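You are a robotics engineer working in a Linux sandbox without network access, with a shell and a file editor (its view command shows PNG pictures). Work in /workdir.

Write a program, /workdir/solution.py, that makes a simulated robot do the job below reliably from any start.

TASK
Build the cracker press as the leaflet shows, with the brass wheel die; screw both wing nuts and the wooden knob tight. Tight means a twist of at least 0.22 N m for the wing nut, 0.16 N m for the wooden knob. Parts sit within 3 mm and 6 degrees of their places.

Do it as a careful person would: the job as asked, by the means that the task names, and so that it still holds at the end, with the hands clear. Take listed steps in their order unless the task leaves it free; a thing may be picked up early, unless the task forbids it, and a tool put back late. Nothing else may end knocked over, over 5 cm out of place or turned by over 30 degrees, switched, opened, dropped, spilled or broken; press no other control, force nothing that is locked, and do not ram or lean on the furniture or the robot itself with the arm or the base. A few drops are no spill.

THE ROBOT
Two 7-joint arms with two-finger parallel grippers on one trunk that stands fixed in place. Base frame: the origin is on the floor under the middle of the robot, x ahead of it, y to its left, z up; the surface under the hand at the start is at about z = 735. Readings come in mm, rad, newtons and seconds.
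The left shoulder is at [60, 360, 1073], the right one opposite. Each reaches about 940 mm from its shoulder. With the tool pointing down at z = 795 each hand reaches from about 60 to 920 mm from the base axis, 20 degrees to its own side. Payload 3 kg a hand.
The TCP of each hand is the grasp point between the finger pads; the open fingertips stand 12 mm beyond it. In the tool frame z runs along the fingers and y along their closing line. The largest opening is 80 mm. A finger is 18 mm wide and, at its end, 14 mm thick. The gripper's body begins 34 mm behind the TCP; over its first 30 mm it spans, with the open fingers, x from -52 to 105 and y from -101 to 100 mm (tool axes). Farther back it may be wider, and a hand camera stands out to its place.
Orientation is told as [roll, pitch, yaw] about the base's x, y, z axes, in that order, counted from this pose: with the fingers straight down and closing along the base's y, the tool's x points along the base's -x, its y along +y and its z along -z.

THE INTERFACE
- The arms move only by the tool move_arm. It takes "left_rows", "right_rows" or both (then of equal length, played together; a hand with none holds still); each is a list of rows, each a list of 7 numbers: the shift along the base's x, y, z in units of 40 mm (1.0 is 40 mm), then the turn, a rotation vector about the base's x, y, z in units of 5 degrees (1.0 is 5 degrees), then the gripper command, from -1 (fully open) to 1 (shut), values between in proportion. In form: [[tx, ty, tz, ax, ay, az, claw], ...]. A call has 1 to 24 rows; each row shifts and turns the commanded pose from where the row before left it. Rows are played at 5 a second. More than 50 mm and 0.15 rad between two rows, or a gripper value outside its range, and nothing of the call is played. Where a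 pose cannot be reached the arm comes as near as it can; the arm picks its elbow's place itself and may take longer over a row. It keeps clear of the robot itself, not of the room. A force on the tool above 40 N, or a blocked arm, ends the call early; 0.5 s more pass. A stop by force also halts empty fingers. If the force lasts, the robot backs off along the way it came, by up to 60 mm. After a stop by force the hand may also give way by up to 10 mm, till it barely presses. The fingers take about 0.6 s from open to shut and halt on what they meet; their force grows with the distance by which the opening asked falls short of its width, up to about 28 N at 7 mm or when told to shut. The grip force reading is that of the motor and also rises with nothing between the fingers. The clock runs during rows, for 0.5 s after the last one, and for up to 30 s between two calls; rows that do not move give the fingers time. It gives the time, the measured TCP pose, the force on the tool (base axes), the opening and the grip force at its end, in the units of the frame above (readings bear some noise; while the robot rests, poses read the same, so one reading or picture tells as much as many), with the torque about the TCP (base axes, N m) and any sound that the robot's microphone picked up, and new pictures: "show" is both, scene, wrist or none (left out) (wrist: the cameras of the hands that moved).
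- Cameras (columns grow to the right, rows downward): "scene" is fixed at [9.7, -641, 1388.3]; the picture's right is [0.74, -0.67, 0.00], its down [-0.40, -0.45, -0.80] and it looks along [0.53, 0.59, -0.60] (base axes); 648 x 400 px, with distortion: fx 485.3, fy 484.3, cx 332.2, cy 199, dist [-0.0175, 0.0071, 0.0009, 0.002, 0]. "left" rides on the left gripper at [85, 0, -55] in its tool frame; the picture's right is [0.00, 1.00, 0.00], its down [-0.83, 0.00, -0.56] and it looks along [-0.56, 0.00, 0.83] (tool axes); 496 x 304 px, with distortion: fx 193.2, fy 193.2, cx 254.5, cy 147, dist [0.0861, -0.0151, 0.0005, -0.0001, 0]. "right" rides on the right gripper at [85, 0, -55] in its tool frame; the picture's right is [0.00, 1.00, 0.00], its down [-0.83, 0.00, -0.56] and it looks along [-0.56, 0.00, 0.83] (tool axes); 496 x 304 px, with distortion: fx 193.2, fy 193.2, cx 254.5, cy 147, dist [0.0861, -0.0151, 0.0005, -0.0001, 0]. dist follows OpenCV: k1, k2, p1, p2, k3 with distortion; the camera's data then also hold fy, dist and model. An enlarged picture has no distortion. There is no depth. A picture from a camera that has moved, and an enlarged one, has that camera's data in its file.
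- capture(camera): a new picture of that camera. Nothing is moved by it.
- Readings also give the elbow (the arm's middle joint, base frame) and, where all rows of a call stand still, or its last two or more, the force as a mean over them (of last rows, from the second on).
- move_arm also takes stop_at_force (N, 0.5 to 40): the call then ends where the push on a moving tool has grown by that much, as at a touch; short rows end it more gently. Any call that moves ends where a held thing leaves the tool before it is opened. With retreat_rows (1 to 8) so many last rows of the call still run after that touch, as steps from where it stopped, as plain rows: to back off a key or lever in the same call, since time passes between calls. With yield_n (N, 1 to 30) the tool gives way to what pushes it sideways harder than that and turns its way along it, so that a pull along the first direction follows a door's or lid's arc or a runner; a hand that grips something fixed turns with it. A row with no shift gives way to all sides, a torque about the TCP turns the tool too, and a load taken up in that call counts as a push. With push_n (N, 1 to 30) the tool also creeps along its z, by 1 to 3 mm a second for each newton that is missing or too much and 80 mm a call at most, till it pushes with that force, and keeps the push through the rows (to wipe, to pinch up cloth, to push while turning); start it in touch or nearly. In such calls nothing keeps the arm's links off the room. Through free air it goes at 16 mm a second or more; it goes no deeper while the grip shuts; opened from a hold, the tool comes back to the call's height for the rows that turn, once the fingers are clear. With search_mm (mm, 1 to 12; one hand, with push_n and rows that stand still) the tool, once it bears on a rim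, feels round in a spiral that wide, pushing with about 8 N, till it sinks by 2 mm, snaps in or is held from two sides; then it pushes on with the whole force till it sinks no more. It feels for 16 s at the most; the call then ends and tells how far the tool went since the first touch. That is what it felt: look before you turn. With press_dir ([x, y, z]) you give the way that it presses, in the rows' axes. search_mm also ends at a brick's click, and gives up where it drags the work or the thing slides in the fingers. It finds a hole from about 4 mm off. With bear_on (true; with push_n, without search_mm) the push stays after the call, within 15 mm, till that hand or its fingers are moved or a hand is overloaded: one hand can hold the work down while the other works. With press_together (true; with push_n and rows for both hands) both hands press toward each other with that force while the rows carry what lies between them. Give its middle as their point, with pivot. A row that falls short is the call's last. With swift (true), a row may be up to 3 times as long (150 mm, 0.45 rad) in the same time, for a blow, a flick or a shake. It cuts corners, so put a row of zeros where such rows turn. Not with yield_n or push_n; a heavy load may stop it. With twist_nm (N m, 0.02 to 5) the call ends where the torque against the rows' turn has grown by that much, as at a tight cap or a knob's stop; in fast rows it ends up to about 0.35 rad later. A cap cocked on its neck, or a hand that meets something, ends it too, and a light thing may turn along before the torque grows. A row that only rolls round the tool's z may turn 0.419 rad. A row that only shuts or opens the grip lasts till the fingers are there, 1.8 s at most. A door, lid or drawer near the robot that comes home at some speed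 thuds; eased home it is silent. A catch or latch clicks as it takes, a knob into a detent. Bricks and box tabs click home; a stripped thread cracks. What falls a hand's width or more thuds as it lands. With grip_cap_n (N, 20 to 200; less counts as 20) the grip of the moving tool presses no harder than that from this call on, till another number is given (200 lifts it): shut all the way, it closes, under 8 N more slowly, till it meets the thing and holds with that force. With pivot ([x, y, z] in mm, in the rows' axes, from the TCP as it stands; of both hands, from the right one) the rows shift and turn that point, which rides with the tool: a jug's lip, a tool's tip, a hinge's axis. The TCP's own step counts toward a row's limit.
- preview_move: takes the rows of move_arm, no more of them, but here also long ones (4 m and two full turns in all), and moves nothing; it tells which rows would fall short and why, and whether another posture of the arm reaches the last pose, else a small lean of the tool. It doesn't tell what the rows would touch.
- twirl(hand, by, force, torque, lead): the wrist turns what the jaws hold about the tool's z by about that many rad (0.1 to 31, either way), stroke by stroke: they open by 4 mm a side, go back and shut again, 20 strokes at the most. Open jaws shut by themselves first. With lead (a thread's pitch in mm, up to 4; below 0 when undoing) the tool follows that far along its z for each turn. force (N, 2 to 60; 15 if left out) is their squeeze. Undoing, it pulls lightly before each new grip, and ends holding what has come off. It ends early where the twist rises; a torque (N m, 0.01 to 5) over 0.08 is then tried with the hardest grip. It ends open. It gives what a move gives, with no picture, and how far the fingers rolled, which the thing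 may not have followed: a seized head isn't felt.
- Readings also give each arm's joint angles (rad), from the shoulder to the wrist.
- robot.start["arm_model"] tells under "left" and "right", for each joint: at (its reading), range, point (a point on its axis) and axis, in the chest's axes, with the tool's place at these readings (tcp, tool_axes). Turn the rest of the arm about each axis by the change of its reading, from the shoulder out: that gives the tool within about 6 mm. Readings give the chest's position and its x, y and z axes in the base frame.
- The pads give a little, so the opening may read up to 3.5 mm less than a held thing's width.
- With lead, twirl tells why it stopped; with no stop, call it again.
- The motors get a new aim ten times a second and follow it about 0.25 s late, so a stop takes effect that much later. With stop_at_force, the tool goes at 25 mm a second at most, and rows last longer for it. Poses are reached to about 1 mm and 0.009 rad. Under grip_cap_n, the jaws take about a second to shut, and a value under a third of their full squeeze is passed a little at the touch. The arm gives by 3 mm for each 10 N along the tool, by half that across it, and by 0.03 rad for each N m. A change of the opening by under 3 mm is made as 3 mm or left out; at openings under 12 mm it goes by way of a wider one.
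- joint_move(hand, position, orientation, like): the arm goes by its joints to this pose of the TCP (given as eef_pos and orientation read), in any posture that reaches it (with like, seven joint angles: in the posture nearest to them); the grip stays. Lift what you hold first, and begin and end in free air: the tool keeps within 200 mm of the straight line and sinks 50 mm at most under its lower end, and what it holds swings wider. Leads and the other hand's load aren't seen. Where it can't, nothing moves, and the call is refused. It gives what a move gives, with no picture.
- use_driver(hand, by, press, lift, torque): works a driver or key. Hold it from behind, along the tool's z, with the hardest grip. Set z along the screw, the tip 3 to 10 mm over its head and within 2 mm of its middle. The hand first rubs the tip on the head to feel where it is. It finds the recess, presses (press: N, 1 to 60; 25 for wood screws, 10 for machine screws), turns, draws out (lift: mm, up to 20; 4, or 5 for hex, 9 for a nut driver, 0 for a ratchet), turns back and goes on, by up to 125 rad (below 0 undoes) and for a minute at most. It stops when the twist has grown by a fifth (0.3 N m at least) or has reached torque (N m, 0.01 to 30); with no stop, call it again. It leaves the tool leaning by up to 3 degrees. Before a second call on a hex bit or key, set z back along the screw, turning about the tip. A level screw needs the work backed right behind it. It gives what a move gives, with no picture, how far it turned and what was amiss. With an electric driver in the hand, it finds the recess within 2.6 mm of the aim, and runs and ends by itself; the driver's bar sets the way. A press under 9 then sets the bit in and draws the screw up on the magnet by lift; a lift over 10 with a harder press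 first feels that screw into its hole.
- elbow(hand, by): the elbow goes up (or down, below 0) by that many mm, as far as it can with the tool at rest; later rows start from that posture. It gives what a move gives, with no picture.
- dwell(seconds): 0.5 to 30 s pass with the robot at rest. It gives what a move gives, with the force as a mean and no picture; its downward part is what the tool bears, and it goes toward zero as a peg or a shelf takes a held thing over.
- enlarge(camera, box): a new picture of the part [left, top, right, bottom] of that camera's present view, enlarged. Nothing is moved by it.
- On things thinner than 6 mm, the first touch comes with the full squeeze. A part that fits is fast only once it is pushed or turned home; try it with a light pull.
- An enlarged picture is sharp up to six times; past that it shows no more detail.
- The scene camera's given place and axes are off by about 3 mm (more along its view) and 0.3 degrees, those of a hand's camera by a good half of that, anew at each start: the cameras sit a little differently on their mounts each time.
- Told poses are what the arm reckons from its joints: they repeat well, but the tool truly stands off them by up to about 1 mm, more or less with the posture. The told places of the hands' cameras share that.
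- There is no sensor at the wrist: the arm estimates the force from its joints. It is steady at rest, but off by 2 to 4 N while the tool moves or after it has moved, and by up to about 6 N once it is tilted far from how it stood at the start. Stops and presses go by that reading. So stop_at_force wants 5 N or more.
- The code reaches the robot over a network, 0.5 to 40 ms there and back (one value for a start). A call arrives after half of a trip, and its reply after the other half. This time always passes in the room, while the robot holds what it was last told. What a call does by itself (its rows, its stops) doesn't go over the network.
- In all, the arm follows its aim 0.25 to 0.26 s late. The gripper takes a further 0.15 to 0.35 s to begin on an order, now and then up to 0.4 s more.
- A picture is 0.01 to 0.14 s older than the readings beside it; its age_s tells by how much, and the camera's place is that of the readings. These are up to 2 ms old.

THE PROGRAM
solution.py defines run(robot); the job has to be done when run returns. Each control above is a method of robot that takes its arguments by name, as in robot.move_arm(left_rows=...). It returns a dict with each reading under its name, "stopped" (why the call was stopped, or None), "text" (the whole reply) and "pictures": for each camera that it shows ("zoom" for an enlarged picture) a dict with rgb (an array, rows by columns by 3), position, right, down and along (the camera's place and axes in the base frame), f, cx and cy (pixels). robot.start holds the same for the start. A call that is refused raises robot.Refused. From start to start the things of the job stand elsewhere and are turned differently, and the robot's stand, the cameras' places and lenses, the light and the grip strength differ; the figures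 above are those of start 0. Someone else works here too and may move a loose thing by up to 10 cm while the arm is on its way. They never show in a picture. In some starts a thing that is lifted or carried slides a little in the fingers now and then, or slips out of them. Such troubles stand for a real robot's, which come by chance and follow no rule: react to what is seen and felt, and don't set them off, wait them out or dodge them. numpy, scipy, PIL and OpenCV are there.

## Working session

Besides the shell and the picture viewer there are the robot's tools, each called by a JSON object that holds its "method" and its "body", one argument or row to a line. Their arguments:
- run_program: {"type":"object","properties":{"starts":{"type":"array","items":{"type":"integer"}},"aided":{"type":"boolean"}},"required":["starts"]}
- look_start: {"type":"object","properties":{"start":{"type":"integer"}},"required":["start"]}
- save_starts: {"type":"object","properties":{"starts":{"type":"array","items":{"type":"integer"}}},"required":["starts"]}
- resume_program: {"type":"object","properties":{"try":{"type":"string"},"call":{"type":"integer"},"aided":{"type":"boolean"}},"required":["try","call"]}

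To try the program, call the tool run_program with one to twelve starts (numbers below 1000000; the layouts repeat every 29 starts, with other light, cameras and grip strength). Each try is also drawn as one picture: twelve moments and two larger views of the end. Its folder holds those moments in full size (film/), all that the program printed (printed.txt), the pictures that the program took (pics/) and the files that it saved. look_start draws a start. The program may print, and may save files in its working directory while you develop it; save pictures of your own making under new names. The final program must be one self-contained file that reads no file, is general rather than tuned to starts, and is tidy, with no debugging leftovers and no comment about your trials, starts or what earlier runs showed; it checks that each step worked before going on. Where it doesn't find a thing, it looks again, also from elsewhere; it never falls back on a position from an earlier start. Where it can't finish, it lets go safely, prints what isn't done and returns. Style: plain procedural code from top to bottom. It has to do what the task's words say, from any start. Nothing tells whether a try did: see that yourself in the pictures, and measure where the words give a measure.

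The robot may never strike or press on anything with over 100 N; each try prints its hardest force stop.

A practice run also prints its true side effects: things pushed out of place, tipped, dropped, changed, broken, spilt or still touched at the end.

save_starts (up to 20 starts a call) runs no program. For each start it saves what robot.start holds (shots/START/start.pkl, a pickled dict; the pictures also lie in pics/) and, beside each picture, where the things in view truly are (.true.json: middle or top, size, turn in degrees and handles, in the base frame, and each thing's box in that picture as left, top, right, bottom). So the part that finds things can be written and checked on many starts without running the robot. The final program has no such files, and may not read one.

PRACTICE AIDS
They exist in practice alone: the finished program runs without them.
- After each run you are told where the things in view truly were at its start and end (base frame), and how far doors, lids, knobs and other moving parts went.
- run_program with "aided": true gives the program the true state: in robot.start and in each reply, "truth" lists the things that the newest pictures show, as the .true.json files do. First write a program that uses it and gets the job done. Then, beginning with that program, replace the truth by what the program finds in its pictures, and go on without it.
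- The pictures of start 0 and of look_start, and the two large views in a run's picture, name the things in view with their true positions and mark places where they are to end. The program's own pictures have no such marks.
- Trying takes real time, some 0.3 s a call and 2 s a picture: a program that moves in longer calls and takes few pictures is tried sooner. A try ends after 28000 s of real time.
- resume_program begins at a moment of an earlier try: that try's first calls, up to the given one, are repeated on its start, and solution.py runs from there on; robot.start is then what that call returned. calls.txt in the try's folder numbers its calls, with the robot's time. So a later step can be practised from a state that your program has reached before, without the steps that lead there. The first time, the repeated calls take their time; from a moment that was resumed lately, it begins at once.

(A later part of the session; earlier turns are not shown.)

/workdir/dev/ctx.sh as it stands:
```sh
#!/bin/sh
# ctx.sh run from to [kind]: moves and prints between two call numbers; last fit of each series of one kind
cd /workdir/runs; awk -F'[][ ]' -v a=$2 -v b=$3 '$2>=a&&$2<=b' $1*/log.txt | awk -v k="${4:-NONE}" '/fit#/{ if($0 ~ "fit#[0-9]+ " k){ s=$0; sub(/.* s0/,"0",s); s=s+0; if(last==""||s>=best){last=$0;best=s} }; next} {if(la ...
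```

{"method": "run_program", "body": {
  "starts": [44,75,33,34,35,36,37,39],
  "aided": true
}}

```text
start 44: the program ran to its end; ended at 996 s after 588 calls; force stops 0; side effects: none; picture: runs/034_start44/film.png
truly, at the start (base frame, mm): press base middle [738.0, -6.0, 830.0], turned 84.0 degrees; steel drip dish middle [598.0, 214.0, 750.0], turned -148.0 degrees; short black spacer middle [543.0, 358.0, 758.0], turned 106.0 degrees; long white spacer middle [750.0, 155.0, 786.0], turned -90.0 degrees; short black spacer middle [710.0, 178.0, 764.0], turned -69.0 degrees; long white spacer middle [810.0, 155.0, 786.0], turned -90.0 degrees; die holder middle [685.0, 275.0, 761.0], turned -90.0 degrees; red top plate middle [785.0, 275.0, 755.0], turned -90.0 degrees; brass wheel die middle [664.0, -336.0, 752.0], turned -94.0 degrees; press barrel middle [769.0, -269.0, 781.0], turned -94.0 degrees; plunger middle [763.0, -349.0, 811.0], turned -94.0 degrees; blue stop ring middle [617.0, -401.0, 748.0], turned -66.0 degrees; wing nut middle [592.0, -252.0, 751.0], turned -94.0 degrees; wing nut middle [668.0, -435.0, 749.0], turned 75.0 degrees; wooden knob middle [740.0, -439.0, 761.0], turned -47.0 degrees; steel ribbon die middle [670.0, -258.0, 752.0], turned -94.0 degrees
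truly, at the end (base frame, mm): press base middle [698.0, -7.0, 830.0], turned 86.0 degrees; steel drip dish middle [697.0, -7.0, 762.0], turned 133.0 degrees; short black spacer middle [693.0, -63.0, 776.0], turned 72.0 degrees; long white spacer middle [693.0, -62.0, 852.0], turned -100.0 degrees; short black spacer middle [702.0, 48.0, 776.0], turned -65.0 degrees; long white spacer middle [702.0, 49.0, 852.0], turned -90.0 degrees; die holder middle [698.0, -7.0, 811.0], turned -95.0 degrees; red top plate middle [698.0, -7.0, 903.0], turned -95.0 degrees; press barrel middle [698.0, -7.0, 857.0], turned -89.0 degrees; plunger middle [698.0, -7.0, 887.0], turned -93.0 degrees; blue stop ring middle [698.0, -8.0, 916.0], turned -29.0 degrees; wing nut middle [693.0, -63.0, 920.0], turned -61.0 degrees; wing nut middle [702.0, 49.0, 920.0], turned 132.0 degrees; wooden knob middle [698.0, -7.0, 965.0], turned 79.0 degrees; press fittings tray middle [684.0, -338.0, 741.0], turned -94.0 degrees; steel ribbon die middle [670.0, -258.0, 752.0], turned -94.0 degrees

start 75: the program ran to its end; ended at 1002 s after 603 calls; force stops 0; side effects: none; picture: runs/034_start75/film.png
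truly, at the start (base frame, mm): press base middle [569.0, -7.0, 830.0], turned -144.0 degrees; steel drip dish middle [447.0, 234.0, 750.0], turned 134.0 degrees; short black spacer middle [392.0, 372.0, 758.0], turned -144.0 degrees; long white spacer middle [600.0, 205.0, 786.0], turned -90.0 degrees; short black spacer middle [511.0, 187.0, 764.0], turned -109.0 degrees; long white spacer middle [660.0, 205.0, 786.0], turned -90.0 degrees; die holder middle [535.0, 325.0, 761.0], turned -90.0 degrees; red top plate middle [704.0, 315.0, 750.0], turned -22.0 degrees; brass wheel die middle [488.0, -266.0, 752.0], turned -95.0 degrees; press barrel middle [613.0, -196.0, 781.0], turned 15.0 degrees; plunger middle [556.0, -363.0, 811.0], turned -100.0 degrees; blue stop ring middle [557.0, -262.0, 748.0], turned -4.0 degrees; wing nut middle [400.0, -172.0, 749.0], turned 10.0 degrees; wing nut middle [403.0, -242.0, 749.0], turned 122.0 degrees; wooden knob middle [491.0, -344.0, 761.0], turned -95.0 degrees; press parts tray middle [555.0, 290.0, 747.0], turned -90.0 degrees
truly, at the end (base frame, mm): press base middle [569.0, -7.0, 830.0], turned -143.0 degrees; steel drip dish middle [570.0, -7.0, 762.0], turned 31.0 degrees; short black spacer middle [524.0, -40.0, 776.0], turned 177.0 degrees; long white spacer middle [524.0, -40.0, 852.0], turned -128.0 degrees; short black spacer middle [614.0, 27.0, 776.0], turned -149.0 degrees; long white spacer middle [614.0, 26.0, 852.0], turned -133.0 degrees; die holder middle [569.0, -7.0, 811.0], turned -144.0 degrees; red top plate middle [569.0, -7.0, 903.0], turned -143.0 degrees; press barrel middle [569.0, -7.0, 857.0], turned 35.0 degrees; plunger middle [569.0, -7.0, 887.0], turned -144.0 degrees;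 blue stop ring middle [568.0, -7.0, 916.0], turned 56.0 degrees; wing nut middle [614.0, 26.0, 920.0], turned 155.0 degrees; wing nut middle [524.0, -41.0, 920.0], turned -47.0 degrees; wooden knob middle [569.0, -7.0, 965.0], turned 30.0 degrees; press parts tray middle [555.0, 290.0, 747.0], turned -90.0 degrees; press fittings tray middle [508.0, -267.0, 741.0], turned -95.0 degrees
nut: the nut slipped out of the fingers

start 33: the program ran to its end; ended at 1208 s after 424 calls; force stops 0; side effects: none; picture: runs/034_start33/film.png
truly, at the start (base frame, mm): press base middle [649.0, 79.0, 830.0], turned -11.0 degrees; steel drip dish middle [613.0, 252.0, 750.0], turned -59.0 degrees; short black spacer middle [544.0, 405.0, 758.0], turned 140.0 degrees; long white spacer middle [767.0, 250.0, 786.0], turned -89.0 degrees; short black spacer middle [626.0, 353.0, 764.0], turned -89.0 degrees; long white spacer middle [827.0, 250.0, 786.0], turned -89.0 degrees; die holder middle [700.0, 369.0, 761.0], turned -89.0 degrees; red top plate middle [862.0, 365.0, 751.0], turned -161.0 degrees; brass wheel die middle [648.0, -245.0, 752.0], turned -108.0 degrees; press barrel middle [587.0, -319.0, 781.0], turned 106.0 degrees; plunger middle [742.0, -280.0, 811.0], turned -108.0 degrees; blue stop ring middle [701.0, -326.0, 748.0], turned -172.0 degrees; wing nut middle [700.0, -95.0, 743.0], turned 113.0 degrees; wing nut middle [566.0, -234.0, 749.0], turned -150.0 degrees; wooden knob middle [579.0, -164.0, 761.0], turned -90.0 degrees; steel ribbon die middle [672.0, -171.0, 752.0], turned -108.0 degrees
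truly, at the end (base frame, mm): press base middle [669.0, 49.0, 830.0], turned -23.0 degrees; steel drip dish middle [669.0, 50.0, 762.0], turned -57.0 degrees; short black spacer middle [720.0, 28.0, 776.0], turned 124.0 degrees; long white spacer middle [767.0, 250.0, 786.0], turned -89.0 degrees; short black spacer middle [617.0, 71.0, 776.0], turned -140.0 degrees; long white spacer middle [827.0, 250.0, 786.0], turned -89.0 degrees; die holder middle [668.0, 35.0, 922.0], turned -10.0 degrees; red top plate middle [862.0, 365.0, 751.0], turned -161.0 degrees; brass wheel die middle [648.0, -245.0, 752.0], turned -108.0 degrees; press barrel middle [587.0, -319.0, 781.0], turned 106.0 degrees; plunger middle [742.0, -280.0, 811.0], turned -108.0 degrees; blue stop ring middle [701.0, -326.0, 748.0], turned -172.0 degrees; wing nut middle [700.0, -95.0, 743.0], turned 113.0 degrees; wing nut middle [566.0, -234.0, 749.0], turned -150.0 degrees; wooden knob middle [579.0, -164.0, 761.0], turned -90.0 degrees; press fittings tray middle [667.0, -251.0, 741.0], turned -108.0 degrees
holder: the holder does not go on
holder: the base is not to be seen
holder: the holder slipped out of the fingers
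holder: the holder is not where it was
holder: no holder is to be found
holder: no holder is to be found
holder: no holder is to be found
holder: no holder is to be found
holder: no holder is to be found
NOT DONE 3

start 34: the program ran to its end; ended at 640 s after 306 calls; force stops 0; side effects: none; picture: runs/034_start34/film.png
truly, at the start (base frame, mm): press base middle [587.0, 99.0, 830.0], turned -148.0 degrees; steel drip dish middle [579.0, 259.0, 750.0], turned -53.0 degrees; short black spacer middle [445.0, 448.0, 758.0], turned -88.0 degrees; long white spacer middle [650.0, 255.0, 786.0], turned -90.0 degrees; short black spacer middle [515.0, 256.0, 764.0], turned 71.0 degrees; long white spacer middle [710.0, 255.0, 786.0], turned -90.0 degrees; die holder middle [784.0, 368.0, 753.0], turned 112.0 degrees; red top plate middle [685.0, 375.0, 755.0], turned -90.0 degrees; brass wheel die middle [547.0, -231.0, 752.0], turned -111.0 degrees; press barrel middle [667.0, -197.0, 781.0], turned -111.0 degrees; plunger middle [609.0, -256.0, 811.0], turned -24.0 degrees; blue stop ring middle [475.0, -160.0, 748.0], turned -66.0 degrees; wing nut middle [491.0, -90.0, 749.0], turned 65.0 degrees; wing nut middle [607.0, -328.0, 749.0], turned -145.0 degrees; wooden knob middle [506.0, -299.0, 761.0], turned -114.0 degrees; steel ribbon die middle [575.0, -158.0, 752.0], turned -111.0 degrees
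truly, at the end (base frame, mm): press base middle [587.0, 99.0, 830.0], turned -148.0 degrees; steel drip dish middle [587.0, 100.0, 762.0], turned -121.0 degrees; short black spacer middle [539.0, 70.0, 776.0], turned -136.0 degrees; long white spacer middle [539.0, 70.0, 852.0], turned -143.0 degrees; short black spacer middle [635.0, 129.0, 776.0], turned 63.0 degrees; long white spacer middle [635.0, 129.0, 852.0], turned -143.0 degrees; die holder middle [587.0, 100.0, 811.0], turned 32.0 degrees; red top plate middle [535.0, 173.0, 747.0], turned -149.0 degrees; press barrel middle [587.0, 99.0, 857.0], turned -104.0 degrees; plunger middle [587.0, 100.0, 887.0], turned 33.0 degrees; blue stop ring middle [475.0, -160.0, 748.0], turned -66.0 degrees; wing nut middle [491.0, -90.0, 749.0], turned 65.0 degrees; wing nut middle [604.0, -330.0, 750.0], turned -145.0 degrees; wooden knob middle [506.0, -299.0, 761.0], turned -114.0 degrees; press parts tray middle [605.0, 340.0, 747.0], turned -90.0 degrees; press fittings tray middle [566.0, -239.0, 741.0], turned -111.0 degrees
die: the die slipped out of the fingers
top plate: the top plate slipped out of the fingers
top plate: the top plate cannot be taken
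top plate: the top plate cannot be taken
top plate: the top plate cannot be taken
top plate: the top plate cannot be taken
top plate: the top plate cannot be taken
top plate: the top plate cannot be taken
top plate: the top plate cannot be taken
top plate: the top plate cannot be taken
NOT DONE 9

start 35: the program ran to its end; ended at 1011 s after 593 calls; force stops 0; side effects: none; picture: runs/034_start35/film.png
truly, at the start (base frame, mm): press base middle [592.0, -41.0, 830.0], turned -107.0 degrees; steel drip dish middle [537.0, 136.0, 750.0], turned -7.0 degrees; short black spacer middle [704.0, 327.0, 764.0], turned -167.0 degrees; long white spacer middle [690.0, 138.0, 786.0], turned -91.0 degrees; short black spacer middle [615.0, 140.0, 764.0], turned -61.0 degrees; long white spacer middle [750.0, 136.0, 786.0], turned -91.0 degrees; die holder middle [628.0, 259.0, 761.0], turned -91.0 degrees; red top plate middle [762.0, 259.0, 752.0], turned 13.0 degrees; brass wheel die middle [616.0, -312.0, 752.0], turned -101.0 degrees; press barrel middle [728.0, -258.0, 781.0], turned -101.0 degrees; plunger middle [713.0, -336.0, 811.0], turned -101.0 degrees; blue stop ring middle [511.0, -355.0, 748.0], turned 5.0 degrees; wing nut middle [554.0, -404.0, 749.0], turned 27.0 degrees; wing nut middle [520.0, -283.0, 749.0], turned -134.0 degrees; wooden knob middle [648.0, -389.0, 761.0], turned 155.0 degrees; steel ribbon die middle [631.0, -235.0, 752.0], turned -101.0 degrees
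truly, at the end (base frame, mm): press base middle [592.0, -41.0, 830.0], turned -107.0 degrees; steel drip dish middle [593.0, -40.0, 762.0], turned -14.0 degrees; short black spacer middle [577.0, -95.0, 776.0], turned 158.0 degrees; long white spacer middle [577.0, -95.0, 852.0], turned -107.0 degrees; long white spacer middle [609.0, 12.0, 852.0], turned -98.0 degrees; die holder middle [593.0, -41.0, 811.0], turned -107.0 degrees; red top plate middle [593.0, -41.0, 903.0], turned -107.0 degrees; press barrel middle [593.0, -41.0, 857.0], turned -48.0 degrees; plunger middle [593.0, -41.0, 887.0], turned -105.0 degrees; blue stop ring middle [593.0, -41.0, 916.0], turned 89.0 degrees; wing nut middle [576.0, -95.0, 920.0], turned 126.0 degrees; wing nut middle [608.0, 12.0, 920.0], turned 133.0 degrees; wooden knob middle [593.0, -41.0, 965.0], turned -78.0 degrees; press fittings tray middle [635.0, -316.0, 741.0], turned -101.0 degrees; steel ribbon die middle [631.0, -235.0, 752.0], turned -101.0 degrees; press parts tray middle [647.0, 224.0, 747.0], turned -91.0 degrees

start 36: the program ran to its end; ended at 1121 s after 647 calls; force stops 0; side effects: none; picture: runs/034_start36/film.png
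truly, at the start (base frame, mm): press base middle [678.0, -113.0, 830.0], turned 59.0 degrees; steel drip dish middle [570.0, 115.0, 750.0], turned -90.0 degrees; short black spacer middle [501.0, 187.0, 758.0], turned 34.0 degrees; long white spacer middle [700.0, 105.0, 786.0], turned -90.0 degrees; short black spacer middle [637.0, 134.0, 764.0], turned 65.0 degrees; long white spacer middle [760.0, 105.0, 786.0], turned -90.0 degrees; die holder middle [654.0, 233.0, 759.0], turned -47.0 degrees; red top plate middle [842.0, 193.0, 747.0], turned -13.0 degrees; brass wheel die middle [586.0, -387.0, 752.0], turned -102.0 degrees; press barrel middle [651.0, -474.0, 781.0], turned -156.0 degrees; plunger middle [728.0, -340.0, 811.0], turned 126.0 degrees; blue stop ring middle [523.0, -451.0, 748.0], turned -176.0 degrees; wing nut middle [500.0, -308.0, 749.0], turned -85.0 degrees; wing nut middle [514.0, -392.0, 749.0], turned -79.0 degrees; wooden knob middle [579.0, -465.0, 761.0], turned -102.0 degrees; press parts tray middle [655.0, 190.0, 747.0], turned -90.0 degrees
truly, at the end (base frame, mm): press base middle [678.0, -113.0, 830.0], turned 59.0 degrees; steel drip dish middle [679.0, -113.0, 762.0], turned -64.0 degrees; short black spacer middle [649.0, -161.0, 776.0], turned -29.0 degrees; long white spacer middle [649.0, -162.0, 852.0], turned -166.0 degrees; die holder middle [679.0, -114.0, 811.0], turned -121.0 degrees; red top plate middle [678.0, -114.0, 903.0], turned 59.0 degrees; press barrel middle [678.0, -114.0, 857.0], turned -99.0 degrees; plunger middle [678.0, -115.0, 887.0], turned 150.0 degrees; blue stop ring middle [679.0, -114.0, 916.0], turned -161.0 degrees; wing nut middle [707.0, -65.0, 920.0], turned -90.0 degrees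; wing nut middle [649.0, -161.0, 920.0], turned -47.0 degrees; wooden knob middle [678.0, -115.0, 966.0], turned 17.0 degrees; press fittings tray middle [606.0, -391.0, 741.0], turned -102.0 degrees; steel ribbon die middle [603.0, -310.0, 752.0], turned -102.0 degrees; yellow t-shirt middle [699.0, 636.0, 770.0], its own corners (two of the hem, then the upper outer ends) [[724.0, 576.0, 736.0], [676.0, 627.0, 736.0], [710.0, 742.0, 736.0], [738.0, 660.0, 736.0]], the middle of its top edge [721.0, 652.0, 812.0], 17% lying open; press parts tray middle [655.0, 190.0, 747.0], turned -90.0 degrees
dish: the dish slipped out of the fingers
holder: the holder slipped out of the fingers

start 37: the program ran to its end; ended at 1788 s after 856 calls; force stops 0; side effects: none; picture: runs/034_start37/film.png
truly, at the start (base frame, mm): press base middle [677.0, 8.0, 830.0], turned -103.0 degrees; steel drip dish middle [626.0, 199.0, 750.0], turned -91.0 degrees; short black spacer middle [730.0, 424.0, 758.0], turned 5.0 degrees; long white spacer middle [755.0, 187.0, 786.0], turned -91.0 degrees; short black spacer middle [685.0, 202.0, 764.0], turned 19.0 degrees; long white spacer middle [815.0, 186.0, 786.0], turned -91.0 degrees; die holder middle [692.0, 308.0, 761.0], turned -91.0 degrees; red top plate middle [800.0, 281.0, 755.0], turned -55.0 degrees; brass wheel die middle [667.0, -252.0, 752.0], turned -84.0 degrees; press barrel middle [758.0, -167.0, 781.0], turned -84.0 degrees; plunger middle [738.0, -278.0, 811.0], turned -95.0 degrees; blue stop ring middle [627.0, -329.0, 748.0], turned 99.0 degrees; wing nut middle [557.0, -202.0, 749.0], turned 121.0 degrees; wing nut middle [565.0, -294.0, 749.0], turned -109.0 degrees; wooden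 knob middle [725.0, -352.0, 761.0], turned -24.0 degrees; press parts tray middle [712.0, 272.0, 747.0], turned -91.0 degrees
truly, at the end (base frame, mm): press base middle [677.0, 8.0, 830.0], turned -103.0 degrees; steel drip dish middle [677.0, 9.0, 762.0], turned -99.0 degrees; short black spacer middle [664.0, -47.0, 776.0], turned -34.0 degrees; long white spacer middle [664.0, -47.0, 852.0], turned -109.0 degrees; long white spacer middle [691.0, 63.0, 852.0], turned -99.0 degrees; die holder middle [677.0, 8.0, 811.0], turned -103.0 degrees; red top plate middle [677.0, 8.0, 903.0], turned -103.0 degrees; press barrel middle [677.0, 8.0, 857.0], turned -103.0 degrees; plunger middle [677.0, 8.0, 887.0], turned -102.0 degrees; blue stop ring middle [677.0, 8.0, 916.0], turned 178.0 degrees; wing nut middle [664.0, -47.0, 920.0], turned -31.0 degrees; wing nut middle [690.0, 62.0, 920.0], turned -20.0 degrees; wooden knob middle [677.0, 8.0, 965.0], turned 98.0 degrees; press fittings tray middle [684.0, -250.0, 741.0], turned -84.0 degrees; press parts tray middle [712.0, 272.0, 747.0], turned -91.0 degrees; steel ribbon die middle [656.0, -175.0, 752.0], turned -84.0 degrees
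nut: the nut is not between the fingers
nut: the nut is not between the fingers
nut: the nut is not between the fingers
nut: the nut is not between the fingers
nut: the nut is not between the fingers
nut: the nut is not between the fingers
nut: the nut slipped out of the fingers
ring: the ring slipped out of the fingers

start 39: the program ran to its end; ended at 624 s after 288 calls; force stops 0; side effects: none; picture: runs/034_start39/film.png
truly, at the start (base frame, mm): press base middle [623.0, -6.0, 830.0], turned -137.0 degrees; steel drip dish middle [520.0, 165.0, 750.0], turned -90.0 degrees; short black spacer middle [479.0, 230.0, 764.0], turned -131.0 degrees; long white spacer middle [650.0, 155.0, 786.0], turned -90.0 degrees; short black spacer middle [756.0, 139.0, 758.0], turned 64.0 degrees; long white spacer middle [710.0, 155.0, 786.0], turned -90.0 degrees; die holder middle [585.0, 275.0, 761.0], turned -90.0 degrees; red top plate middle [727.0, 263.0, 752.0], turned -27.0 degrees; brass wheel die middle [555.0, -288.0, 752.0], turned -73.0 degrees; press barrel middle [642.0, -178.0, 781.0], turned 171.0 degrees; plunger middle [648.0, -335.0, 811.0], turned 44.0 degrees; blue stop ring middle [536.0, -404.0, 748.0], turned 164.0 degrees; wing nut middle [457.0, -236.0, 751.0], turned -73.0 degrees; wing nut middle [465.0, -287.0, 749.0], turned -17.0 degrees; wooden knob middle [587.0, -360.0, 761.0], turned -73.0 degrees; press parts tray middle [605.0, 240.0, 747.0], turned -90.0 degrees
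truly, at the end (base frame, mm): press base middle [623.0, -6.0, 830.0], turned -137.0 degrees; steel drip dish middle [624.0, -7.0, 762.0], turned -67.0 degrees; short black spacer middle [582.0, -44.0, 776.0], turned -153.0 degrees; long white spacer middle [582.0, -45.0, 852.0], turned -107.0 degrees; short black spacer middle [664.0, 32.0, 776.0], turned 37.0 degrees; long white spacer middle [664.0, 31.0, 852.0], turned -122.0 degrees; die holder middle [623.0, -7.0, 811.0], turned -137.0 degrees; red top plate middle [559.0, 57.0, 746.0], turned -138.0 degrees; press barrel middle [624.0, -7.0, 857.0], turned -175.0 degrees; plunger middle [624.0, -6.0, 887.0], turned 43.0 degrees; blue stop ring middle [536.0, -404.0, 748.0], turned 164.0 degrees; wing nut middle [457.0, -236.0, 751.0], turned -73.0 degrees; wing nut middle [463.0, -286.0, 749.0], turned -17.0 degrees; wooden knob middle [587.0, -360.0, 761.0], turned -73.0 degrees; press fittings tray middle [574.0, -283.0, 741.0], turned -73.0 degrees; steel ribbon die middle [532.0, -214.0, 752.0], turned -73.0 degrees
top plate: the top plate slipped out of the fingers
top plate: the top plate cannot be taken
top plate: the top plate cannot be taken
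top plate: the top plate cannot be taken
top plate: the top plate cannot be taken
top plate: the top plate cannot be taken
top plate: the top plate cannot be taken
top plate: the top plate cannot be taken
top plate: the top plate cannot be taken
NOT DONE 9
```

```bash
cd /workdir/dev; ck(){ grep "checkpoint $2 " ../runs/$1/log.txt | sed 's/^\[\([0-9]*\).*/\1/'; }; for r in 034_start34 034_start39; do a=$(ck $r 8); ./ctx.sh $r $a $((a+22)) "top" 150; echo; done; a=$(ck 034_start33 2); ./ctx.sh 034_start33 $a $((a+60)) "(holder|base)" 160
```

```text
[246 376s] look_at_seat -> ('(634.9 129.1 807.2 h-53.2 t0.0)', (0.91)) cpu 0.0
[246 376s] ==== checkpoint 8 real 884
[247 379s]    mv l 10 (684.3 376.2 912.9 y-89.8 t0.7) w65.0 q7 -84   
[248 379s] fit#409 top plate [99] (684.8 374.8 747.1 h90.0 t0.6) moved [-0.3  0.  -1. ] s0.91 err [-0.2 -0.2 -1.9] yaw -90 tilt 0
[249 381s]    mv l 9 (684.5 375.3 798.3 y-89.8 t0.5) w65.0 q7 -81   
[250 381s] fit#411 top plate [100] (684.9 374.8 748.6 h90.1 t0.4) moved [-0.1  0.   0. ] s0.95 err [-0.1 -0.2 -0.4] yaw -90 tilt 0
[251 382s]    mv l 3 (684.5 374.9 778.8 y-89.9 t0.4) w65.0 q7 -81   
[252 384s]    mv l 3 (684.7 374.8 765.1 y-89.9 t0.4) w65.0 q7 -81 {7.0}  
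[253 385s]    mv l 1 (684.7 374.7 765.2 y-90.0 t0.4) w51.8 q7 -81   
[254 387s]    mv l 4 (683.9 375.0 795.5 y-90.0 t0.4) w51.8 q7 -82 {25}  
[255 390s]    mv l 14 (543.1 172.5 993.3 y-148.3 t0.3) w0.0 q7 -127  STOP the held thing left the tool; the commanded pose is now the measured o thud
[255 390s] PRINT top plate: the top plate slipped out of the fingers
[256 391s]    mv l 1 (543.2 172.7 993.4 y-148.3 t0.3) w12.0 q7 -127   
[257 393s]    mv l 6 (543.3 172.4 1032.9 y-148.3 t0.3) w12.0 q7 -129   
[258 396s]    mv l 10 (547.8 212.2 1019.7 y-96.1 t15.3) w79.9 q7 -66   
[260 399s]    mv l 12 (506.0 187.7 1020.4 y-21.2 t14.8) w79.9 q7 -0   
[262 402s]    mv l 12 (519.9 140.9 1019.7 y54.1 t15.0) w79.9 q7 65   
[263 402s] fit#412 top plate [101, 102, 103] (587.7 99.5 897.1 h31.0 t0.0) moved [-0.2 -0.6  0.1] s0.11 err [ 52.7 -73.5 156.1] yaw -149 tilt 6
[263 402s] look_at_seat -> ('(587.7 99.5 897.1 h31.0 t0.0)', (0.0)) cpu 0.1
[263 402s] find top plate (535.1 173.5 739.3 h31.0 t4.7) s0.86
[263 402s] find top plate (535.1 172.6 741.9 h31.3 t0.7) s0.70
[263 402s] find top plate (551.3 147.5 801.6 h28.0 t8.6) s0.24
[263 402s] fit#418 top plate [101, 102, 103] (586.3 100.2 932.9 h32.9 t0.0) moved [-1.4  0.9 -0.1] s0.18 err [ 51.3 -72.8 191.9] yaw -149 tilt 6
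[263 402s] find_anyhow -> ('(535.1 173.5 739.3 h31.0 t4.7)', (0.855202124353106)) cpu 7.1
[263 402s] plan_shift -> None cpu 0.1
[263 402s] plan_shove -> None cpu 9.5
[263 402s] PRINT top plate: the top plate cannot be taken
[264 424s]    mv l 23 (538.9 213.9 1019.9 y-96.4 t14.9) w79.9 q7 -67   
[266 427s]    mv l 12 (497.6 188.8 1020.2 y-21.6 t15.1) w79.9 q7 -1   
[268 430s]    mv l 13 (510.8 142.2 1020.5 y53.7 t15.1) w79.9 q7 64   

[228 345s] look_at_seat -> ('(664.4 31.9 807.4 h-32.7 t0.0)', (0.91)) cpu 0.0
[228 345s] ==== checkpoint 8 real 875
[229 348s]    mv l 13 (726.5 262.1 915.5 y-27.3 t4.6) w65.4 q7 -21   
[230 348s] fit#390 top plate [94] (726.4 262.8 745.4 h152.4 t3.6) moved [-0.5 -1.8 -0.5] s0.88 err [-0.2 -0.2 -0.6] yaw -27 tilt 4
[231 350s]    mv l 9 (726.3 261.3 802.4 y-27.4 t4.6) w65.4 q7 -21   
[232 350s] fit#392 top plate [95] (726.4 263.2 745.8 h152.5 t4.1) moved [-0. -0.  0.] s0.96 err [-0.2  0.2 -0.2] yaw -27 tilt 4
[233 352s]    mv l 3 (727.3 262.3 782.3 y-27.5 t4.0) w65.4 q7 -20   
[234 353s]    mv l 4 (727.4 263.6 762.7 y-27.4 t4.0) w65.4 q7 -20 {7.0}  
[235 354s]    mv l 1 (727.2 263.3 762.6 y-27.4 t4.0) w51.9 q7 -20   
[236 356s]    mv l 4 (727.6 263.0 792.7 y-27.5 t4.0) w51.9 q7 -20 {25}  
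[237 361s]    mv l 22 (567.3 56.2 993.8 y-137.7 t0.3) w34.4 q7 -103  STOP the held thing left the tool; the commanded pose is now the measured o thud
[237 361s] PRINT top plate: the top plate slipped out of the fingers
[238 362s]    mv l 1 (567.4 56.1 993.8 y-137.6 t0.3) w46.4 q7 -103   
[239 364s]    mv l 6 (567.0 56.4 1033.7 y-137.6 t0.3) w46.4 q7 -103   
[240 366s]    mv l 7 (578.4 94.5 1020.0 y-106.1 t14.9) w80.0 q7 -64   
[242 370s]    mv l 13 (533.7 76.8 1019.9 y-31.0 t15.3) w80.0 q7 2   
[244 373s]    mv l 13 (538.4 28.2 1020.2 y44.1 t14.9) w80.0 q7 68   
[245 373s] fit#393 top plate [96, 97, 98] (624.5 -6.2 897.0 h41.9 t0.0) moved [ 1.   0.2 -0. ] s0.14 err [ 65.5 -63.2 157. ] yaw -138 tilt 5
[245 373s] look_at_seat -> ('(624.5 -6.2 897.0 h41.9 t0.0)', (0.0)) cpu 0.1
[245 373s] find top plate (558.5 56.3 738.9 h42.3 t4.1) s0.78
[245 373s] find top plate (558.6 56.2 738.6 h42.3 t3.8) s0.79
[245 373s] find top plate (581.6 29.0 802.7 h40.1 t7.0) s0.22
[245 373s] fit#395 top plate [96, 97, 98] (623.3 -7.2 909.0 h42.4 t0.0) moved [-0.8 -0.5 -0. ] s0.15 err [ 64.3 -64.2 169. ] yaw -138 tilt 5
[245 373s] find_anyhow -> ('(558.6 56.2 738.6 h42.3 t3.8)', (0.7902498733389395)) cpu 8.7
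[245 373s] plan_shift -> None cpu 0.1
[245 373s] plan_shove -> None cpu 12.2
[245 373s] PRINT top plate: the top plate cannot be taken
[246 399s]    mv l 23 (570.1 96.1 1020.1 y-106.4 t14.8) w80.0 q7 -64   
[248 402s]    mv l 13 (525.1 77.2 1019.9 y-31.3 t14.8) w80.0 q7 2   
[250 405s]    mv l 12 (530.1 29.2 1020.6 y43.7 t15.1) w80.0 q7 68   

[98 175s] look_at_seat -> ('(640.2 69.7 753.4 h14.7 t0.0)', (0.68)) cpu 0.0
[98 175s] ==== checkpoint 2 real 428
[99 180s]    mv l 18 (701.9 368.2 914.6 y-120.5 t2.6) w70.2 q7 -100   
[100 180s] fit#248 holder [42] (700.1 368.3 748.6 h90.4 t0.8) moved [0.5 3.2 3.9] s0.82 err [ 0.3 -0.6  0.1] yaw -89 tilt 0
[101 182s]    mv l 8 (700.2 368.5 811.7 y-119.7 t0.9) w70.2 q7 -97   
[102 182s] fit#254 holder [43] (700.7 368.5 748.9 h90.4 t0.3) moved [ 0.1 -0.3  0.3] s0.86 err [ 0.7 -0.5  0.4] yaw -89 tilt 0
[103 183s]    mv l 3 (700.5 368.4 792.1 y-119.7 t0.4) w70.2 q7 -95   
[104 185s]    mv l 4 (700.4 368.8 772.5 y-119.7 t0.4) w70.2 q7 -95 {7.0}  
[105 186s]    mv l 1 (700.3 368.8 772.6 y-119.7 t0.4) w57.2 q7 -95   
[106 188s]    mv l 4 (700.6 368.1 802.7 y-119.7 t0.4) w57.2 q7 -95 {25}  
[107 192s]    mv l 16 (625.7 37.4 970.3 y-115.4 t0.4) w57.2 q7 -67   
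[108 192s] fit#255 base [44] (640.1 69.7 735.7 h169.8 t0.0) moved [ 0.1 -0.4  0.5] s0.74 err [-0.9 -0.3  1.2] yaw -10 tilt 0
[110 196s]    mv l 13 (666.7 46.0 970.6 y-40.5 t0.2) w57.2 q7 0   
[113 196s] fit#309 holder [46, 48] (666.8 46.2 947.5 h169.5 t0.2) moved [ 0.3  0.2 -0.8] s0.78 err [-0.2  0.2  1. ] yaw -10 tilt 0
[114 199s]    mv l 5 (639.9 69.5 961.0 y-40.6 t0.2) w56.8 q7 -1   
[115 199s] fit#311 base [44, 45, 46, 47, 49] (640.2 69.5 735.5 h169.5 t0.1) moved [-0.4  0.1  0.3] s0.77 err [-0.7 -0.6  1. ] yaw -10 tilt 0
[116 201s]    mv l 2 (640.2 69.1 954.2 y-40.6 t0.1) w56.8 q7 -0   
[117 202s]    mv l 24 (640.4 69.0 954.0 y-40.6 t0.2) w56.8 q7 -0 {12} STOP the force on the tool changed by as much as was asked; the commanded p 
[118 208s]    mv l 2 (643.4 65.0 945.3 y-40.6 t4.6) w56.8 q7 -1 {'push_n': 8, 'search_mm': 4} STOP it sank and bears again, or is held from two sides; the comma
[118 208s] 
[119 209s]    mv l 24 (645.2 63.8 941.5 y-40.8 t4.2) w56.8 q7 -1 {12} STOP the force on the tool changed by as much as was asked; the commanded p 
[120 226s]    mv l 2 (650.3 62.2 939.1 y-36.3 t5.4) w56.8 q7 2 {'push_n': 8, 'search_mm': 4}  
[120 226s] 
[121 228s]    mv l 3 (647.7 63.1 949.6 y-35.8 t5.7) w56.8 q7 2   
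[121 228s] PRINT holder: the holder does not go on
[122 231s]    mv l 13 (626.0 38.2 975.6 y-115.8 t0.3) w56.8 q7 -68   
[123 231s] fit#315 base [50] (639.1 61.3 735.2 h168.8 t0.0) moved [-0.   0.1  0.1] s0.13 err [ -0.9  21.3 -25.3] yaw -99 tilt 6
[123 231s] find base (650.9 132.9 741.0 h81.5 t0.0) s0.16
[125 236s]    mv l 13 (667.0 45.1 969.2 y-40.7 t0.5) w56.8 q7 -1   
[126 236s] fit#338 base [50, 51, 52] (639.1 61.3 735.3 h168.7 t0.0) moved [-0.1  0.1  0.1] s0.10 err [-28.9   2.3 -15.2] yaw -23 tilt 5
[126 236s] find base (634.7 15.6 732.6 h81.1 t0.0) s0.18
[128 236s] fit#367 holder [52, 54] (661.2 49.3 939.4 h174.5 t18.2) moved [ 2.  -0.6  1.4] s0.74 err [-0.6  0.1  0.3] yaw -5 tilt 18
[128 236s] PRINT holder: the base is not to be seen
[128 236s] plan_put left -> ((10.0), '(614.3 -50.8 735.0 h150.0 t0.0)') cpu 4.5
[129 247s]    mv l 8 (666.7 44.6 974.9 y-40.3 t0.2) w4.2 q7 -1  STOP the held thing left the tool; the commanded pose is now the measured o 
[129 247s] PRINT holder: the holder slipped out of the fingers
[130 248s]    mv l 1 (667.0 45.1 974.9 y-40.3 t0.1) w16.2 q7 -1   
[131 250s]    mv l 6 (666.5 44.7 1014.8 y-40.3 t0.1) w16.2 q7 -2   
[132 253s]    mv l 11 (669.3 88.3 1019.8 y-102.3 t14.9) w79.8 q7 -58   
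[134 256s]    mv l 12 (624.9 66.7 1020.0 y-27.4 t15.1) w79.8 q7 9   
[136 259s]    mv l 12 (634.1 19.1 1020.0 y47.6 t14.9) w79.8 q7 76   
[137 259s] fit#380 base [55, 56, 57] (638.5 60.9 735.9 h168.5 t0.0) moved [0.4 0.6 0.8] s0.16 err [-30.5  11.9   1.4] yaw -23 tilt 0
[137 259s] find base (668.4 48.6 735.0 h157.4 t0.0) s0.29
[137 259s] fit#382 holder [55, 56, 57] (641.4 69.3 799.0 h169.3 t0.0) moved [ 0.8 -0.   0. ] s0.11 err [ -26.6   34.3 -110.5] yaw -10 tilt 16
[137 259s] look_at_seat -> ('(641.4 69.3 799.0 h169.3 t0.0)', (0.05)) cpu 0.2
[137 259s] find holder (639.0 -285.8 742.4 h88.0 t2.7) s0.22
[137 259s] find holder (712.7 47.4 751.7 h-0.6 t2.5) s0.09
[137 259s] fit#385 holder [55, 56, 57] (640.3 70.6 814.7 h166.9 t2.6) moved [ 0.5 -1.2 -2.3] s0.17 err [-28.   35.1 -94.8] yaw -10 tilt 16
[137 259s] find_anyhow -> ('(639.0 -285.8 742.4 h88.0 t2.7)', (0.22336408435923374)) cpu 9.3
[138 276s]    mv l 14 (460.2 429.9 1029.9 y-0.1 t0.2) w79.8 q7 -13   
[139 280s]    mv r 12 (623.7 -249.3 1019.4 y-67.5 t15.1) w79.5 q7 68   
[141 283s]    mv r 12 (599.9 -291.2 1020.0 y7.4 t15.2) w79.5 q7 3   
[143 286s]    mv r 12 (633.9 -324.8 1020.5 y82.6 t14.9) w79.5 q7 -64   
[144 286s] fit#404 holder [58, 59, 60] (640.5 69.3 799.0 h169.5 t0.0) moved [0. 0. 0.] s0.00 err [ -27.5   34.3 -110.5] yaw -10 tilt 16
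[144 286s] look_at_seat -> ('(640.5 69.3 799.0 h169.5 t0.0)', 0.0) cpu 0.0
[144 286s] find holder (624.4 -389.0 754.9 h162.3 t5.7) s0.16
[144 286s] find holder None s0.00
[144 286s] fit#425 holder [58, 59, 60] (640.5 69.3 925.0 h169.5 t0.0) moved [0. 0. 0.] s0.00 err [-27.5  34.3  15.5] yaw -10 tilt 16
[144 286s] find_anyhow -> ('(624.4 -389.0 754.9 h162.3 t5.7)', (0.162295960931087)) cpu 6.1
[144 286s] fit#426 holder [55, 56, 57] (641.4 69.3 799.0 h169.3 t0.0) moved [ 0.8 -0.   0. ] s0.11 err [ -26.6   34.3 -110.5] yaw -10 tilt 16
[144 286s] look_at_seat -> ('(641.4 69.3 799.0 h169.3 t0.0)', (0.05)) cpu 0.2
[144 286s] find holder (639.2 -472.5 741.5 h88.9 t10.0) s0.30
[144 286s] find holder (712.7 47.4 751.7 h-0.6 t2.5) s0.09
[144 286s] fit#429 holder [55, 56, 57] (640.3 70.6 814.7 h166.9 t2.6) moved [ 0.5 -1.2 -2.3] s0.17 err [-28.   35.1 -94.8] yaw -10 tilt 16
[144 286s] find_anyhow -> ('(639.2 -472.5 741.5 h88.9 t10.0)', (0.2969040486385917)) cpu 10.1
[145 308s]    mv r 24 (638.5 -430.9 1020.2 y-86.1 t14.8) w79.5 q7 67   
[146 308s]    mv r 1 (638.5 -431.3 1019.6 y-86.0 t14.9) w79.5 q7 67   
[148 312s]    mv r 13 (601.8 -464.7 1019.9 y-10.9 t14.8) w79.5 q7 1   
[150 315s]    mv r 13 (624.0 -507.7 1020.3 y64.2 t15.0) w79.5 q7 -65   
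[151 315s] fit#448 holder [61, 62, 63] (640.5 69.3 799.0 h169.5 t0.0) moved [0. 0. 0.] s0.00 err [ -27.5   34.3 -110.5] yaw -10 tilt 16
[151 315s] look_at_seat -> ('(640.5 69.3 799.0 h169.5 t0.0)', 0.0) cpu 0.0
[151 315s] find holder (600.6 -466.1 734.8 h-0.2 t4.7) s0.16
[151 315s] find holder None s0.00
[151 315s] fit#469 holder [61, 62, 63] (640.5 69.3 925.0 h169.5 t0.0) moved [0. 0. 0.] s0.00 err [-27.5  34.3  15.5] yaw -10 tilt 16
[151 315s] find_anyhow -> ('(600.6 -466.1 734.8 h-0.2 t4.7)', (0.15805756183481862)) cpu 4.9
[152 322s]    mv l 6 (429.8 298.9 1040.3 y-0.0 t11.7) w79.8 q7 2   
[154 324s]    mv r 11 (430.7 -299.2 1039.4 y-0.0 t12.2) w79.5 q7 1   
[156 326s]    mv l 6 (520.6 169.2 1039.8 y0.0 t15.1) w79.8 q7 19   
[158 328s]    mv r 6 (520.6 -169.5 1039.7 y-0.1 t15.1) w79.5 q7 19   
```

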